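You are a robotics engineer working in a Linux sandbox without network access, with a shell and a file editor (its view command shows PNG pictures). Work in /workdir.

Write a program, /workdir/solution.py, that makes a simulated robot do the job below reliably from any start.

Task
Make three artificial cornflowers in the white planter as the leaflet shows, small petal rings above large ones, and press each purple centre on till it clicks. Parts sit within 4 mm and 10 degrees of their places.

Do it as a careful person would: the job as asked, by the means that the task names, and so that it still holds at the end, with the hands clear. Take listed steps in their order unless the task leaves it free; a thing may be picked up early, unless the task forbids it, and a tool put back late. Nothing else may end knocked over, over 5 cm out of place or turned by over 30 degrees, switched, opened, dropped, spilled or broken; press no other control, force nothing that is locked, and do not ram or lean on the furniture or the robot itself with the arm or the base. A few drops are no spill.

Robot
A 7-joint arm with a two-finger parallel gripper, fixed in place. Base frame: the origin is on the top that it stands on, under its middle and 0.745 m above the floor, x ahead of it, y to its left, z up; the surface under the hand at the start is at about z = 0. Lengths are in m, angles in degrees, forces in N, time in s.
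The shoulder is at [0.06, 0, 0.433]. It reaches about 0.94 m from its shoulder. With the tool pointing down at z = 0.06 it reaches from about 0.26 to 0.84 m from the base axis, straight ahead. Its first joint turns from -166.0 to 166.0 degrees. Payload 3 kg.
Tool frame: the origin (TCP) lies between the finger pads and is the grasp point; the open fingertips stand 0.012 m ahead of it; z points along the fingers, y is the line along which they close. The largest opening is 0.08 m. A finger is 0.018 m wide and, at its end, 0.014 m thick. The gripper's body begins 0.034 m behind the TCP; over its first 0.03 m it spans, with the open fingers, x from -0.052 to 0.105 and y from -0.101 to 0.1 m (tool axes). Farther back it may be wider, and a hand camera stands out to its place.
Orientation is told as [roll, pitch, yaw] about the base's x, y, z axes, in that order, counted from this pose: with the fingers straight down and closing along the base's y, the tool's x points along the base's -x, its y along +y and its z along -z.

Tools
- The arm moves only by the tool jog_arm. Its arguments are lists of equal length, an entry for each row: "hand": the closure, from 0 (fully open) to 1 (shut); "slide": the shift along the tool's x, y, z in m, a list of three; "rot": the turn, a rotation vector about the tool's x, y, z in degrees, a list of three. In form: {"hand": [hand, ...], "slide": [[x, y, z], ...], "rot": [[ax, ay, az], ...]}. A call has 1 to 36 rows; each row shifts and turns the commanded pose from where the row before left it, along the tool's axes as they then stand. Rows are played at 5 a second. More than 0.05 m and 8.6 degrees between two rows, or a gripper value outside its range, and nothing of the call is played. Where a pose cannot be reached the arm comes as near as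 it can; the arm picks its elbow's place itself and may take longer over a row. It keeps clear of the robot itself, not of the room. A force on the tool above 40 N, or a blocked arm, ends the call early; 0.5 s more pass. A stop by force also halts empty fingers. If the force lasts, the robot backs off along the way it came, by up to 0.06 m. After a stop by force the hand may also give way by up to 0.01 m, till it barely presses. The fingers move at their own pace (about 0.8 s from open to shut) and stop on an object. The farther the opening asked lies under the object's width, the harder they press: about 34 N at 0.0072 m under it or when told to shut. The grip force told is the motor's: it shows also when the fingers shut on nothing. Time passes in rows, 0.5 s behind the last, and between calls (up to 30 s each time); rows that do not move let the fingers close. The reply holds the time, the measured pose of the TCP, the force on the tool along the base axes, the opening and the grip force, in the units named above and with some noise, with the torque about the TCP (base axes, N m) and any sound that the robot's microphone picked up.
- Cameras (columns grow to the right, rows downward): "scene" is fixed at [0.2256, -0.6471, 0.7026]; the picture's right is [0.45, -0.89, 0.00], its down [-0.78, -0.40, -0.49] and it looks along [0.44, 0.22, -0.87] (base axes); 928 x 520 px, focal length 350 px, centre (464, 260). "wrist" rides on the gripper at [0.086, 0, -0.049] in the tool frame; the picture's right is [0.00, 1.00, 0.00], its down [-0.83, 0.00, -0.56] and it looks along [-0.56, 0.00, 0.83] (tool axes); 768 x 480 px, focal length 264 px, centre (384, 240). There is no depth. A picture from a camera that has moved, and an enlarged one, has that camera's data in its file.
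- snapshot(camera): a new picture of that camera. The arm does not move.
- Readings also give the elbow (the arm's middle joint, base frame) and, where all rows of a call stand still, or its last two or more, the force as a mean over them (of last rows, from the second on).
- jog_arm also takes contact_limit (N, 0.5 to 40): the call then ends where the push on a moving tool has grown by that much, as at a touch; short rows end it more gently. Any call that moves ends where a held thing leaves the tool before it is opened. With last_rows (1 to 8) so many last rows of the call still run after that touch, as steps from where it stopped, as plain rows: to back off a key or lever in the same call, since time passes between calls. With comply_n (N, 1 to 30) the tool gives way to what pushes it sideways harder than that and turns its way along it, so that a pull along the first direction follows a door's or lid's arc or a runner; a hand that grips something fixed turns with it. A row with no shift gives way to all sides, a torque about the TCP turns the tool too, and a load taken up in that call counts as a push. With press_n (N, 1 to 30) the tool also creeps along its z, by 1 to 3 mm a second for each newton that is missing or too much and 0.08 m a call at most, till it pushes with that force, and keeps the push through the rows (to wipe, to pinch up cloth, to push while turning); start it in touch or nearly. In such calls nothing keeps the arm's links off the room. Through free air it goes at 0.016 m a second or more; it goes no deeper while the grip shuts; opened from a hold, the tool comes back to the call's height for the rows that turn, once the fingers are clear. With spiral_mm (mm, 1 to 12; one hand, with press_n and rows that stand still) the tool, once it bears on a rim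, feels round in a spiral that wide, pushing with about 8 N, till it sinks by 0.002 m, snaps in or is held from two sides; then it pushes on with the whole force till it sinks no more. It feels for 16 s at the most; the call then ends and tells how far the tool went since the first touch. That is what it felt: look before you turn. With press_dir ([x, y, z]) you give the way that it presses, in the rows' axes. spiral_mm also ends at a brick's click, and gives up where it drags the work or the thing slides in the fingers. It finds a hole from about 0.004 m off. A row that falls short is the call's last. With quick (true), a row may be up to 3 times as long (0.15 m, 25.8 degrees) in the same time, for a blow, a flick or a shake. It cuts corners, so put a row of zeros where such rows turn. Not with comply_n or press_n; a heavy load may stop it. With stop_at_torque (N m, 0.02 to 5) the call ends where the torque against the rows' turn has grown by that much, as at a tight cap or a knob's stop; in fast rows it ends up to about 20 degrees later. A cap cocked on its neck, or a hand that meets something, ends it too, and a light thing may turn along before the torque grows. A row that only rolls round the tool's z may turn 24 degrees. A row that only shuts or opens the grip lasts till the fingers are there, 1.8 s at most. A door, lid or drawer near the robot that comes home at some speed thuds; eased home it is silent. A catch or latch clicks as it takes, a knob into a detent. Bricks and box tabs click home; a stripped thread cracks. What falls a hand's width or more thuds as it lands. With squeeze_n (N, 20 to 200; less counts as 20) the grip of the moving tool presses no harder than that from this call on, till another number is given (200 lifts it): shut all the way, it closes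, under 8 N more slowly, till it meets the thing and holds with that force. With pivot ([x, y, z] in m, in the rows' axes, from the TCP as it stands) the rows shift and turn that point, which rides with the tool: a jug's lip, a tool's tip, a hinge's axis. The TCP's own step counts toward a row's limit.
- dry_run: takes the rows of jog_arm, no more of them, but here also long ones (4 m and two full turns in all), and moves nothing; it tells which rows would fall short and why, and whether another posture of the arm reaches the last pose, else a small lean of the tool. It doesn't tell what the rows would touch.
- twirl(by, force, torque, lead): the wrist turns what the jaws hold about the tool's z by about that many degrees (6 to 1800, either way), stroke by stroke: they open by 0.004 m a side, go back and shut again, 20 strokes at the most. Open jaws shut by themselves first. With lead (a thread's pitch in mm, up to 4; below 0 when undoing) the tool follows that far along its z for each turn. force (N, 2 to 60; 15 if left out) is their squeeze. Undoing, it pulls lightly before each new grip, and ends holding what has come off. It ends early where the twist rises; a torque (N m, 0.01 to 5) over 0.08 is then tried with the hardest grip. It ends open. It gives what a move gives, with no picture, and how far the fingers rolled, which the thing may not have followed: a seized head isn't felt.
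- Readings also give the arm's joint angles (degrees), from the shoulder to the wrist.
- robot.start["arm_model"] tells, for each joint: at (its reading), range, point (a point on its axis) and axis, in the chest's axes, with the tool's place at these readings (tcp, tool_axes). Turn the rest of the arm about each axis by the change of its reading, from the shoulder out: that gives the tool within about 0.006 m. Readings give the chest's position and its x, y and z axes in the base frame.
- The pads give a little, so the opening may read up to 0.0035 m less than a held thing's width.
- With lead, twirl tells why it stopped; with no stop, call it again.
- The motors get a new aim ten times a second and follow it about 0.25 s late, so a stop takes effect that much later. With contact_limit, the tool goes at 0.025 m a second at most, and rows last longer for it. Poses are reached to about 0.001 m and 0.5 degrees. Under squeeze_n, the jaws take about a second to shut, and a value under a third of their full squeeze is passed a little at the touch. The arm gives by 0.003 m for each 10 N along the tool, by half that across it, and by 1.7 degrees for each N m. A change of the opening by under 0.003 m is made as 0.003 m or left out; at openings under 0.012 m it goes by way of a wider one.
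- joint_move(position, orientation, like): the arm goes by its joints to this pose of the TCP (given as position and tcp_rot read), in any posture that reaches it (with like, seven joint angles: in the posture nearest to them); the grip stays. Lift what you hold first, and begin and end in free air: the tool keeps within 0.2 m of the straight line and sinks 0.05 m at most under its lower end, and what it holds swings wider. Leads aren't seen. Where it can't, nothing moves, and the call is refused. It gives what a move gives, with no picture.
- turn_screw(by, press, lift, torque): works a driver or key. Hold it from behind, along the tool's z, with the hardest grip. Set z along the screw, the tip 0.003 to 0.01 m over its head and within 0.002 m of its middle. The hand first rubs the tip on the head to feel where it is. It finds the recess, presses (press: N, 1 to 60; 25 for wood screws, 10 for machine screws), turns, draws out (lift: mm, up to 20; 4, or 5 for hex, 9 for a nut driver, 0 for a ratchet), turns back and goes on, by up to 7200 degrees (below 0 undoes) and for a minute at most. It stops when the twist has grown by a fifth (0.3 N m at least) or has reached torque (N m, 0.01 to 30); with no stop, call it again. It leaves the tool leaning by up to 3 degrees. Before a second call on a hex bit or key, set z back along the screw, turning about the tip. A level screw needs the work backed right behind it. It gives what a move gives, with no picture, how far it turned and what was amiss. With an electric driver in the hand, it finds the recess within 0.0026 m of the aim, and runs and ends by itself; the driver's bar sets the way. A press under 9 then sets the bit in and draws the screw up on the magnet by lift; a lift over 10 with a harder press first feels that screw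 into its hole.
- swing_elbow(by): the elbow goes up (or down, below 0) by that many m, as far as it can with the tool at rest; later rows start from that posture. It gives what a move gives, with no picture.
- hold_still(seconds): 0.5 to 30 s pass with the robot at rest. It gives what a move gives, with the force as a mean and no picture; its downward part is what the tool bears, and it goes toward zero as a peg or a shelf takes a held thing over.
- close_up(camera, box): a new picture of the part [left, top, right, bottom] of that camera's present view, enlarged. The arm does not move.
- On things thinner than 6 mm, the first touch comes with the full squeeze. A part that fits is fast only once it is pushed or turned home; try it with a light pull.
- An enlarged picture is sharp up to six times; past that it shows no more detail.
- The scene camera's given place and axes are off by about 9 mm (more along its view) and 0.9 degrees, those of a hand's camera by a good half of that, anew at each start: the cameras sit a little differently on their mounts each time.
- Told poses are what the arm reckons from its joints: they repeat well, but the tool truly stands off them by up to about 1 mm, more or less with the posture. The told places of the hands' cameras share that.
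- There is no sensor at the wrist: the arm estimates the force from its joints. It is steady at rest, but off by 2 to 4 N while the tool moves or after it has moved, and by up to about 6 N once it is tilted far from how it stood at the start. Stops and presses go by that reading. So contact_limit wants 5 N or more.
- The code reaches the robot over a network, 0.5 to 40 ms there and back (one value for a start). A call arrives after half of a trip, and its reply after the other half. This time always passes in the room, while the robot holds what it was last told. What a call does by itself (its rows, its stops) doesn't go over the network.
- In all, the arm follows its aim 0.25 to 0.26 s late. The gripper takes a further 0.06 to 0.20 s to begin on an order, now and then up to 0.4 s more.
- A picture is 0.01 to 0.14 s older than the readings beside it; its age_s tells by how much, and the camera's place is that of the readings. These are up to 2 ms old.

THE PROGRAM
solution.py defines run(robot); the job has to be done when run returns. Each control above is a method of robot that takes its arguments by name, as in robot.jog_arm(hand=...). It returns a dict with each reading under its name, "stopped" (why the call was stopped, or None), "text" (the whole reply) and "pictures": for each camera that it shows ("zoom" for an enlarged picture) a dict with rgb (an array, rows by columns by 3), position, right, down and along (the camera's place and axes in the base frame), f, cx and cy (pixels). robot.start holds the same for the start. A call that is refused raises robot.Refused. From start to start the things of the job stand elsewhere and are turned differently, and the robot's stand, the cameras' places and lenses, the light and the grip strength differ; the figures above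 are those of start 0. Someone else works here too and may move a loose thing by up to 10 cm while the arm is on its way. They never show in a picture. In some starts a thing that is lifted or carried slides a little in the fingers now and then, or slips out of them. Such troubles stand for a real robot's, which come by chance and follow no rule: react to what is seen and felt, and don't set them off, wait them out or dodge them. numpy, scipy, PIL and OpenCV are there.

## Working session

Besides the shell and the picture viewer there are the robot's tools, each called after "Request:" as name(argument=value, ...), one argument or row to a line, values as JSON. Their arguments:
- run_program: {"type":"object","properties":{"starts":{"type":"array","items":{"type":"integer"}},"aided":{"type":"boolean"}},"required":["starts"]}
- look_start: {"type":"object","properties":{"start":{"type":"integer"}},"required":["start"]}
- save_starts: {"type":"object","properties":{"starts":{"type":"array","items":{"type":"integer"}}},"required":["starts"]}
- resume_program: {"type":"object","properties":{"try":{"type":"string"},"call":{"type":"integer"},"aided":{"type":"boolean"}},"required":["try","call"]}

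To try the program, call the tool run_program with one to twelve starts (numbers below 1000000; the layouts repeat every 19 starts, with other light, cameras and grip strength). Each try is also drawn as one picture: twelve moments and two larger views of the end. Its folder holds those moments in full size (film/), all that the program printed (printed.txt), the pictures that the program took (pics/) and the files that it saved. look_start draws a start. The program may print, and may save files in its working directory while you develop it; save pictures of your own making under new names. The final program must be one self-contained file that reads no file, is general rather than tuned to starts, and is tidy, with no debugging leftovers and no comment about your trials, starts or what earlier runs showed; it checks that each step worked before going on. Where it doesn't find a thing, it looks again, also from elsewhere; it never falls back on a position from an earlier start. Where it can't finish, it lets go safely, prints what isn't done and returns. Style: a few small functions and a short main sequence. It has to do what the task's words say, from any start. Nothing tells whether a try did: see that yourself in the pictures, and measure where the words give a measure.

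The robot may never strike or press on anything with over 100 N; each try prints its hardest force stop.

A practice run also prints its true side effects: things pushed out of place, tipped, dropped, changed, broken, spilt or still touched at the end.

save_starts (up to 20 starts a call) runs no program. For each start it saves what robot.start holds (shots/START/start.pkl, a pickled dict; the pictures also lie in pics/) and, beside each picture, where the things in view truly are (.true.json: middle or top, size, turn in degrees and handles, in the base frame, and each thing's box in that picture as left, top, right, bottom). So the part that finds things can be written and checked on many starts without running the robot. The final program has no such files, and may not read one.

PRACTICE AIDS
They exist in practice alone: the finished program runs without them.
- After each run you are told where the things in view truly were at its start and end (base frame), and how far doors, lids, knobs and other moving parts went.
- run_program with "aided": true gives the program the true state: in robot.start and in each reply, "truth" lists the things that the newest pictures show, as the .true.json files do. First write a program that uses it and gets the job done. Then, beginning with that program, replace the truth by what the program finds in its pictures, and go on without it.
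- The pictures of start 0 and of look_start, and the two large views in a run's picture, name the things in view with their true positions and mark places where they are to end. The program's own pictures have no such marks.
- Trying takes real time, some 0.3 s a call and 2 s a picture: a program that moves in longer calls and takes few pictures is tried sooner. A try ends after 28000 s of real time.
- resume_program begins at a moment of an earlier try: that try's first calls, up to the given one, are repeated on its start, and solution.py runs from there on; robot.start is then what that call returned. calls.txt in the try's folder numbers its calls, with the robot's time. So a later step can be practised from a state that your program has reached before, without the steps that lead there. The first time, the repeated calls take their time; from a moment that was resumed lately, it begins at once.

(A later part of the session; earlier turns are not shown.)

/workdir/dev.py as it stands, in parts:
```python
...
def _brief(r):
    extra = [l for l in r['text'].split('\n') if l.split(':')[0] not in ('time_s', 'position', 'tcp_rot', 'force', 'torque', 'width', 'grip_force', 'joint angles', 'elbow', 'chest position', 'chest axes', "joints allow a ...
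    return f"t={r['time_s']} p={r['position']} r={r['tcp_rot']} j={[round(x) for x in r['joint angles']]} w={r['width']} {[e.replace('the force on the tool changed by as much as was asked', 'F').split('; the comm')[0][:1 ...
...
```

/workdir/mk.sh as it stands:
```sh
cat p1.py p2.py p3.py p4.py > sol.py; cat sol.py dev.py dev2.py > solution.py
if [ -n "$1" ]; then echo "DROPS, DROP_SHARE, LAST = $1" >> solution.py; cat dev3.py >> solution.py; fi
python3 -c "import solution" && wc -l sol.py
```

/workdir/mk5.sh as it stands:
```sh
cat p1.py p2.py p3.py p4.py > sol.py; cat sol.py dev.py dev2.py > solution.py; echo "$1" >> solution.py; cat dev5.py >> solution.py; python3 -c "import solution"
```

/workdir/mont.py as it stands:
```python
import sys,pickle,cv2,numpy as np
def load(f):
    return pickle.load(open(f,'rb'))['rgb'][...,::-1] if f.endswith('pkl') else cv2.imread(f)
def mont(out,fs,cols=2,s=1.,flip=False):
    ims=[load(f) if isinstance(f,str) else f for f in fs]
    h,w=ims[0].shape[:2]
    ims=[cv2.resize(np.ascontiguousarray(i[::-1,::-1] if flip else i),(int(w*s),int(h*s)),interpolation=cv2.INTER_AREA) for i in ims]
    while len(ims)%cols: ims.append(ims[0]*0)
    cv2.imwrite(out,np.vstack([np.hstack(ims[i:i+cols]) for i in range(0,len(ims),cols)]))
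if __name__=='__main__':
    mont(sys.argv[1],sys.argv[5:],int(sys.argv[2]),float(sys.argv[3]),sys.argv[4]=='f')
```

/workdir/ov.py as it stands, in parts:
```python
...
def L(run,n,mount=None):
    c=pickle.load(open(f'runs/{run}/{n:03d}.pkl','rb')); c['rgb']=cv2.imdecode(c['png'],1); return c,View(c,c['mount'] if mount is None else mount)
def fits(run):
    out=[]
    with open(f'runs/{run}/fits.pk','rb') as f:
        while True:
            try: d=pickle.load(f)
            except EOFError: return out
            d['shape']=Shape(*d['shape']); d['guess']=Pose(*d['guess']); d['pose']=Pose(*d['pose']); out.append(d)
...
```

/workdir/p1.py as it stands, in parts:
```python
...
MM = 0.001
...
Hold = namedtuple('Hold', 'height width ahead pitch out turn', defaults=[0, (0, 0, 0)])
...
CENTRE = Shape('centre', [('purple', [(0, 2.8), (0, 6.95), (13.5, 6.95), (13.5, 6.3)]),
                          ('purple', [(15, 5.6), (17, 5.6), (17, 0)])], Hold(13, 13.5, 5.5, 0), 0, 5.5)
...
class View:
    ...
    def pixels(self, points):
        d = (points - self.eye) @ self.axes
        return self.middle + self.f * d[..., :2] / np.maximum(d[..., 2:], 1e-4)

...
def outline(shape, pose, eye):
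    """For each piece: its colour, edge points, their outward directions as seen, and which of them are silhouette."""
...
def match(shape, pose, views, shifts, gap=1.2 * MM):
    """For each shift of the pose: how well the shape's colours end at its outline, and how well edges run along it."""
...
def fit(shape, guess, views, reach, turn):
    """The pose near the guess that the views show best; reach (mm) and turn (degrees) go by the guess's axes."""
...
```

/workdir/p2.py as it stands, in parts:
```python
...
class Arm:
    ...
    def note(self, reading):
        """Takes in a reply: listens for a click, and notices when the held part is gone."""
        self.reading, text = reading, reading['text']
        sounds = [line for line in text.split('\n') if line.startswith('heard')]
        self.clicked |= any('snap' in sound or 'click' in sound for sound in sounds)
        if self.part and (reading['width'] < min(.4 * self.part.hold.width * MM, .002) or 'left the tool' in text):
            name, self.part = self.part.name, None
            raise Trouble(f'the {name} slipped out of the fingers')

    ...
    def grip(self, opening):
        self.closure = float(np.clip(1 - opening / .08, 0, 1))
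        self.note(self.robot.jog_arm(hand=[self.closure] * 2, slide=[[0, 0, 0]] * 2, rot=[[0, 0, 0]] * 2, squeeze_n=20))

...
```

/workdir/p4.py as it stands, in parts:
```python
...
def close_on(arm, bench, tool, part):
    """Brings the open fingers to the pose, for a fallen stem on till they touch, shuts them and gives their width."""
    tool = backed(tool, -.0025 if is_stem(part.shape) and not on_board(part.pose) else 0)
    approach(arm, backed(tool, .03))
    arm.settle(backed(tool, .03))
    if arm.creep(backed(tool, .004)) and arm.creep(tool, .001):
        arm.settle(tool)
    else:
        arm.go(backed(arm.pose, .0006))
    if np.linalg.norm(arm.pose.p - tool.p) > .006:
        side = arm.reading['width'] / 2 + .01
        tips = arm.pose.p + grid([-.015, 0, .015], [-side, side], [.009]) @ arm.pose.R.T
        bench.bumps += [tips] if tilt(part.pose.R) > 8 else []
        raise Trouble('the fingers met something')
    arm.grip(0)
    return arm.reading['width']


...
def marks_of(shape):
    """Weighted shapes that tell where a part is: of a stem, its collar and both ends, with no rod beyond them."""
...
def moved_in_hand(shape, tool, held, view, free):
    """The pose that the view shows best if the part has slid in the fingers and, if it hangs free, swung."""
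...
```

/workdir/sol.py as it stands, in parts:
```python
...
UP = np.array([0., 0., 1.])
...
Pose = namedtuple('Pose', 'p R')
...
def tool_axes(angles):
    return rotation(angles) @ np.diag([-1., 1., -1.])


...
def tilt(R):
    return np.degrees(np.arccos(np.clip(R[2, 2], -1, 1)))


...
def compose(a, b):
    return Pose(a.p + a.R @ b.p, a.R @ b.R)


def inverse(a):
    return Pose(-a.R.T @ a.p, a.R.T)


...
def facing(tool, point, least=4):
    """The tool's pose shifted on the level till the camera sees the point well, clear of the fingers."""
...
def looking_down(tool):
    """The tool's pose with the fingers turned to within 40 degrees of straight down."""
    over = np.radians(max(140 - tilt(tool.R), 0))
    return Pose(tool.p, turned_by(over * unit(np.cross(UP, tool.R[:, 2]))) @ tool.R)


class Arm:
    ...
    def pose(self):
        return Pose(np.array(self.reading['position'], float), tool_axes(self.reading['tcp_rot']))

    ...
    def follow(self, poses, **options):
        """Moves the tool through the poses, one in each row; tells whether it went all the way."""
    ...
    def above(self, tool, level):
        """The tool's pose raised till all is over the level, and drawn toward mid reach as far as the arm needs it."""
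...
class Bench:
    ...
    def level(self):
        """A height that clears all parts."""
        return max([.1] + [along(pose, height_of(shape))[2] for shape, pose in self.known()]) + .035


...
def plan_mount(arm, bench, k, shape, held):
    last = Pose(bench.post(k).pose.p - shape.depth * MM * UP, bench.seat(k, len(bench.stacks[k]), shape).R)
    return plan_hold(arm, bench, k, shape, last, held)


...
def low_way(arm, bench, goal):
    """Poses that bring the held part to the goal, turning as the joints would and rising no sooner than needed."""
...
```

Request:
resume_program(
  try="025_start69",
  call=862,
)

```text
start 69: the program ran to its end; ended at 1293 s after 27 calls; force stops 0; side effects: none; picture: runs/031_start69/film.png
truly, at the start (base frame, m): flower planter middle [0.425, -0.346, 0.029], turned 22.0 degrees; short flower stem middle [0.136, -0.241, 0.073], turned -3.0 degrees; leaf pair middle [0.077, -0.308, 0.024], turned 5.0 degrees; flower cup middle [0.052, -0.427, 0.033], turned -3.0 degrees; large blue petal ring middle [0.766, -0.252, 0.015], turned 0.0 degrees; small blue petal ring middle [0.629, -0.34, 0.016], turned 0.0 degrees; long flower stem middle [0.209, -0.247, 0.091], turned -3.0 degrees; leaf pair middle [0.189, -0.314, 0.024], turned -9.0 degrees; flower cup middle [0.127, -0.431, 0.033], turned -3.0 degrees; large yellow petal ring middle [0.656, -0.252, 0.015], turned 0.0 degrees; small yellow petal ring middle [0.781, -0.34, 0.016], turned 0.0 degrees; short flower stem middle [0.062, -0.237, 0.073], turned -3.0 degrees; leaf pair middle [0.13, -0.366, 0.024], turned 0.0 degrees; flower cup middle [0.202, -0.435, 0.033], turned -3.0 degrees; pink bud ring middle [0.705, -0.36, 0.02], turned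 0.0 degrees; flower centre middle [0.63, -0.435, 0.017], turned 0.0 degrees
truly, at the end (base frame, m): flower planter middle [0.425, -0.346, 0.029], turned 22.0 degrees; leaf pair middle [0.511, -0.311, 0.096], turned 57.0 degrees; flower cup middle [0.51, -0.311, 0.162], turned 33.0 degrees; large blue petal ring middle [0.339, -0.381, 0.168], turned -86.0 degrees; small blue petal ring middle [0.34, -0.38, 0.178], turned 165.0 degrees; long flower stem middle [0.425, -0.346, 0.103], turned 7.0 degrees; leaf pair middle [0.34, -0.38, 0.096], turned 47.0 degrees; flower cup middle [0.425, -0.346, 0.197], turned 41.0 degrees; large yellow petal ring middle [0.426, -0.347, 0.203], turned -62.0 degrees; small yellow petal ring middle [0.425, -0.346, 0.213], turned -9.0 degrees; short flower stem middle [0.34, -0.38, 0.085], turned 12.0 degrees; leaf pair middle [0.425, -0.345, 0.118], turned 7.0 degrees; flower cup middle [0.339, -0.38, 0.162], turned 16.0 degrees; pink bud ring middle [0.511, -0.311, 0.173], turned -16.0 degrees; flower centre middle [0.339, -0.38, 0.188], turned -5.0 degrees; flower centre middle [0.425, -0.346, 0.223], turned 0.0 degrees
t=1256.3 p=[0.7777, -0.4348, 0.0275] r=[-0.4, 29.5, 153.0] j=[-33, 89, 3, 42, 1, 20, -188] w=0.032 
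t=1258.3 p=[0.7777, -0.4349, 0.0276] r=[-0.4, 29.5, 153.0] j=[-33, 89, 3, 42, 1, 20, -188] w=0.0134  19.0
t=1260.4 p=[0.777, -0.4351, 0.0572] r=[-0.3, 29.5, 153.0] j=[-33, 82, 4, 52, 1, 17, -187] w=0.0134  19.3
  fit pin [2, 3] at [ 0.5098 -0.3122  0.1872] d=[-0.2  0.2 -0.6] tilt=0.2 s=0.67 c=0.41
  put 2s t=1292.6 p=[0.5213, -0.3204, 0.2233] r=[-0.1, 28.2, -37.9] j=[0, 43, -42, 98, 26, 80, -15] w=0.0254 
mounted
mem 193
```

```bash
cd /workdir && cat > t49.py <<'E'
from ov import *
import sys
rows={0:[],1:[],2:[]}
for f in sorted(glob.glob('runs/02[45]_*/fits.pk')):
    r=f.split('/')[1]; F=fits(r); k=-1; took=None
    for i,d in enumerate(F):
        if d['shape'].name!='centre': continue
        if len(d['n'])==2 and d['guess'].p[2]<.05: took=d; first=True; k+=1
        elif len(d['n'])==1 and took is not None and first:
            first=False; c,v=L(r,d['n'][0]); tool=Pose(np.array(c['p']),tool_axes(c['e']))
            g=compose(inverse(tool),d['guess']); h=compose(inverse(tool),d['pose'])
            rows[min(k,2)].append(f"{r[9:]} x={took['pose'].p[0]:.2f} pitch={180-tilt(g.R):.0f} d={(g.R.T@(h.p-g.p)*1000).round(1)} s={d['score']:.2f} w={c['w']}")
for k in (1,2): print(k); print('\n'.join(rows[k]))
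E
python3 t49.py
```

```text
1
55 x=0.71 pitch=8 d=[-0.4  0.7 -0.4] s=0.38 w=0.0132
57 x=0.70 pitch=8 d=[ 0.  -0.6  0. ] s=0.42 w=0.0132
58 x=0.70 pitch=0 d=[ 0.1 -0.5  0.2] s=0.40 w=0.0133
59 x=0.71 pitch=8 d=[-0.3  0.4 -0.5] s=0.43 w=0.0132
60 x=0.70 pitch=0 d=[0.5 0.4 0.8] s=0.37 w=0.013
61 x=0.71 pitch=8 d=[-0.3  0.5 -0.6] s=0.45 w=0.0132
62 x=0.70 pitch=0 d=[-0.1  0.5 -0.1] s=0.40 w=0.0134
63 x=0.70 pitch=0 d=[ 0.1 -0.4  0.1] s=0.43 w=0.0133
64 x=0.70 pitch=0 d=[-0.  -0.5 -0. ] s=0.42 w=0.0132
65 x=0.69 pitch=0 d=[ 0.1 -0.2  0.1] s=0.39 w=0.0131
66 x=0.71 pitch=0 d=[ 0.1 -0.3  0.2] s=0.40 w=0.0133
67 x=0.70 pitch=0 d=[-0.   0.5 -0. ] s=0.38 w=0.0133
68 x=0.70 pitch=0 d=[-0.2 -0.3 -0.4] s=0.45 w=0.0132
69 x=0.70 pitch=0 d=[-0.2 -0.6 -0.2] s=0.44 w=0.0133
70 x=0.70 pitch=0 d=[-0.2  0.4 -0.4] s=0.40 w=0.0134
72 x=0.71 pitch=8 d=[-0.2  0.6 -0.4] s=0.42 w=0.0131
74 x=0.70 pitch=0 d=[-0.1  0.3 -0.3] s=0.45 w=0.0132
76 x=0.63 pitch=0 d=[-0.  -0.4 -0.1] s=0.44 w=0.0133
78 x=0.70 pitch=8 d=[-0.  -0.1 -0.3] s=0.46 w=0.0132
2
55 x=0.78 pitch=28 d=[1.3 0.5 0.6] s=0.54 w=0.0133
57 x=0.78 pitch=28 d=[ 0.8 -0.5  0.3] s=0.58 w=0.0135
58 x=0.78 pitch=24 d=[-0.1 -0.8 -0.1] s=0.56 w=0.0134
59 x=0.78 pitch=28 d=[1.  0.4 0.4] s=0.59 w=0.0135
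60 x=0.78 pitch=24 d=[-0.8  0.4 -0.4] s=0.55 w=0.0134
61 x=0.79 pitch=28 d=[1.3 0.7 1.1] s=0.50 w=0.0132
62 x=0.77 pitch=24 d=[-0.9 -0.1 -0.7] s=0.54 w=0.0134
63 x=0.78 pitch=28 d=[ 1.5 -0.1  0.7] s=0.59 w=0.0133
64 x=0.78 pitch=24 d=[-1.  -0.7 -0.5] s=0.59 w=0.0135
65 x=0.76 pitch=16 d=[ 0.7 -0.4  0.4] s=0.52 w=0.0131
66 x=0.78 pitch=28 d=[ 1.3 -0.4  0.6] s=0.61 w=0.0134
67 x=0.78 pitch=28 d=[-0.9 -0.  -0.7] s=0.51 w=0.0134
68 x=0.78 pitch=28 d=[ 0.8 -0.   0.3] s=0.59 w=0.0134
72 x=0.78 pitch=28 d=[-0.7  0.6 -0.4] s=0.58 w=0.0133
74 x=0.78 pitch=28 d=[-0.5  0.2 -0.5] s=0.56 w=0.0134
75 x=0.74 pitch=113 d=[ 0.5  0.1 -1.2] s=0.31 w=0.013
75 x=0.76 pitch=28 d=[ 0.6 -0.6  0.2] s=0.52 w=0.0132
76 x=0.70 pitch=8 d=[ 0.4 -0.5  1.2] s=0.40 w=0.0131
76 x=0.78 pitch=28 d=[ 0.2 -0.6 -0. ] s=0.58 w=0.0133
78 x=0.78 pitch=28 d=[-1.3 -0.1 -1. ] s=0.53 w=0.0134
```

```bash
cd /workdir && cat >> dev5.py <<'E'
_between = between
def between(a, b, step): return _between(a, b, STEP if step == .016 else step)
def mount(arm, bench, k):
    post, last = bench.post(k), plan_mount(arm, bench, k, arm.part, arm.held)[1]
    lookout = arm.above(looking_down(compose(Pose(post.pose.p + .035 * UP, last.R), inverse(arm.held))), bench.level())
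    arm.follow(low_way(arm, bench, arm.above(facing(lookout, post.pose.p), bench.level()))); print(_brief(arm.reading), arm.reading['grip_force'])
E
bash mk5.sh "OPENING=.0120; STEP=.011; $(cat s69.txt)"
```

```text
(no output)
```

Request:
resume_program(
  try="025_start69",
  call=862,
)

```text
start 69: the program ran to its end; ended at 1271 s after 5 calls; force stops 0; side effects: fl heart2 is still touched; picture: runs/032_start69/film.png
truly, at the start (base frame, m): flower planter middle [0.425, -0.346, 0.029], turned 22.0 degrees; short flower stem middle [0.136, -0.241, 0.073], turned -3.0 degrees; leaf pair middle [0.077, -0.308, 0.024], turned 5.0 degrees; flower cup middle [0.052, -0.427, 0.033], turned -3.0 degrees; large blue petal ring middle [0.766, -0.252, 0.015], turned 0.0 degrees; small blue petal ring middle [0.629, -0.34, 0.016], turned 0.0 degrees; long flower stem middle [0.209, -0.247, 0.091], turned -3.0 degrees; leaf pair middle [0.189, -0.314, 0.024], turned -9.0 degrees; flower cup middle [0.127, -0.431, 0.033], turned -3.0 degrees; large yellow petal ring middle [0.656, -0.252, 0.015], turned 0.0 degrees; small yellow petal ring middle [0.781, -0.34, 0.016], turned 0.0 degrees; short flower stem middle [0.062, -0.237, 0.073], turned -3.0 degrees; leaf pair middle [0.13, -0.366, 0.024], turned 0.0 degrees; flower cup middle [0.202, -0.435, 0.033], turned -3.0 degrees; pink bud ring middle [0.705, -0.36, 0.02], turned 0.0 degrees; flower centre middle [0.63, -0.435, 0.017], turned 0.0 degrees
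truly, at the end (base frame, m): flower planter middle [0.425, -0.346, 0.029], turned 22.0 degrees; leaf pair middle [0.511, -0.311, 0.096], turned 57.0 degrees; flower cup middle [0.51, -0.311, 0.162], turned 33.0 degrees; large blue petal ring middle [0.339, -0.381, 0.168], turned -86.0 degrees; small blue petal ring middle [0.34, -0.38, 0.178], turned 165.0 degrees; long flower stem middle [0.425, -0.346, 0.103], turned 7.0 degrees; leaf pair middle [0.34, -0.38, 0.096], turned 47.0 degrees; flower cup middle [0.426, -0.346, 0.197], turned 41.0 degrees; large yellow petal ring middle [0.426, -0.346, 0.203], turned -62.0 degrees; small yellow petal ring middle [0.425, -0.346, 0.213], turned -9.0 degrees; short flower stem middle [0.34, -0.38, 0.085], turned 12.0 degrees; leaf pair middle [0.425, -0.345, 0.118], turned 7.0 degrees; flower cup middle [0.339, -0.38, 0.162], turned 16.0 degrees; pink bud ring middle [0.51, -0.311, 0.173], turned -16.0 degrees; flower centre middle [0.339, -0.38, 0.188], turned -5.0 degrees; flower centre middle [0.426, -0.346, 0.223], turned 0.0 degrees
t=1256.3 p=[0.7777, -0.4348, 0.0275] r=[-0.4, 29.5, 153.0] j=[-33, 89, 3, 42, 1, 20, -188] w=0.032 
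t=1258.3 p=[0.7777, -0.4349, 0.0276] r=[-0.4, 29.5, 153.0] j=[-33, 89, 3, 42, 1, 20, -188] w=0.0134  19.0
t=1260.4 p=[0.777, -0.4351, 0.0572] r=[-0.3, 29.5, 153.0] j=[-33, 82, 4, 52, 1, 17, -187] w=0.0134  19.3
t=1271.3 p=[0.5241, -0.3224, 0.2858] r=[-0.3, 29.6, -38.2] j=[0, 39, -44, 94, 23, 88, -13] w=0.0134  19.1
mounted
mem 108
```

```bash
cd /workdir && python3 - <<'E'
s=open('p4.py').read()
s=s.replace('''    arm.grip(0)
    return arm.reading['width']
''','''    if part.shape is CENTRE:  # jaws with no stroke left cannot shoot it away like a pip
        arm.grip(CENTRE.hold.width * MM - .0015)
    if part.shape is not CENTRE or arm.reading['grip_force'] < 15:
        arm.grip(0)
    return arm.reading['width']
''')
open('p4.py','w').write(s)
s=open('p2.py').read(); t=open('p1.py').read()
old="""        if self.part and (reading['width'] < min(.4 * self.part.hold.width * MM, .002) or 'left the tool' in text):
"""
new="""        slack = reading['grip_force'] < 3 or 'left the tool' in text
        if self.part and (slack or reading['width'] < min(.4 * self.part.hold.width * MM, .002)):
"""
print(old in s, old in t)
open('p2.py','w').write(s.replace(old,new))
E
bash mk.sh
cat > t50.py <<'E'
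from ov import *
import sys,sol
ims=[]
for a in sys.argv[1:]:
    r,n=a.split(':'); n=int(n); r=glob.glob(f'runs/02[45]_start{r}')[0].split('/')[1]
    d=[d for d in fits(r) if d['n']==[n]][0]; c,v=L(r,n); tool=Pose(np.array(c['p']),tool_axes(c['e'])); shape=d['shape']._replace(hold=Hold(*d['shape'].hold))
    m=moved_in_hand(shape,tool,compose(inverse(tool),d['guess']),v,True)
    im=(255*(v.rgb/255)**.7).astype('u1')[...,::-1].copy(); out=[]
    for g,col in ((d['guess'],(0,0,255)),(m,(255,0,255))):
        f=fit(shape,g,[v],[1.6,1.2,1.6],[2,4,.5]); z=np.zeros((1,3))
        ms=[round(float(sum(match(mark,f.pose,[v],z,.8*MM))[0]),2) for w,mark in marks_of(shape)]
        out.append((round(f.score,2),ms,round(sum(w*x for (w,_),x in zip(marks_of(shape),ms)),2)))
        for _,P,N,o in outline(shape,f.pose,v.eye):
            for u in v.pixels(P): cv2.circle(im,tuple(int(x*16) for x in u),12,col,-1,cv2.LINE_AA,4)
    print(a,out); ims.append(im)
mont('v/a.png',ims,2)
E
python3 t50.py 57:38 58:38
```

```text
True False
1354 sol.py
57:38 [(np.float64(0.71), [1.1, 0.99, 0.33, 0.14, -0.03], 0.83), (np.float64(0.6), [0.78, 0.99, 0.27, 0.81, 0.01], 0.62)]
58:38 [(np.float64(0.72), [1.14, 0.83, 0.8, 0.24, -0.02], 0.86), (np.float64(0.67), [0.87, 0.8, 0.76, 0.61, -0.02], 0.71)]
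```

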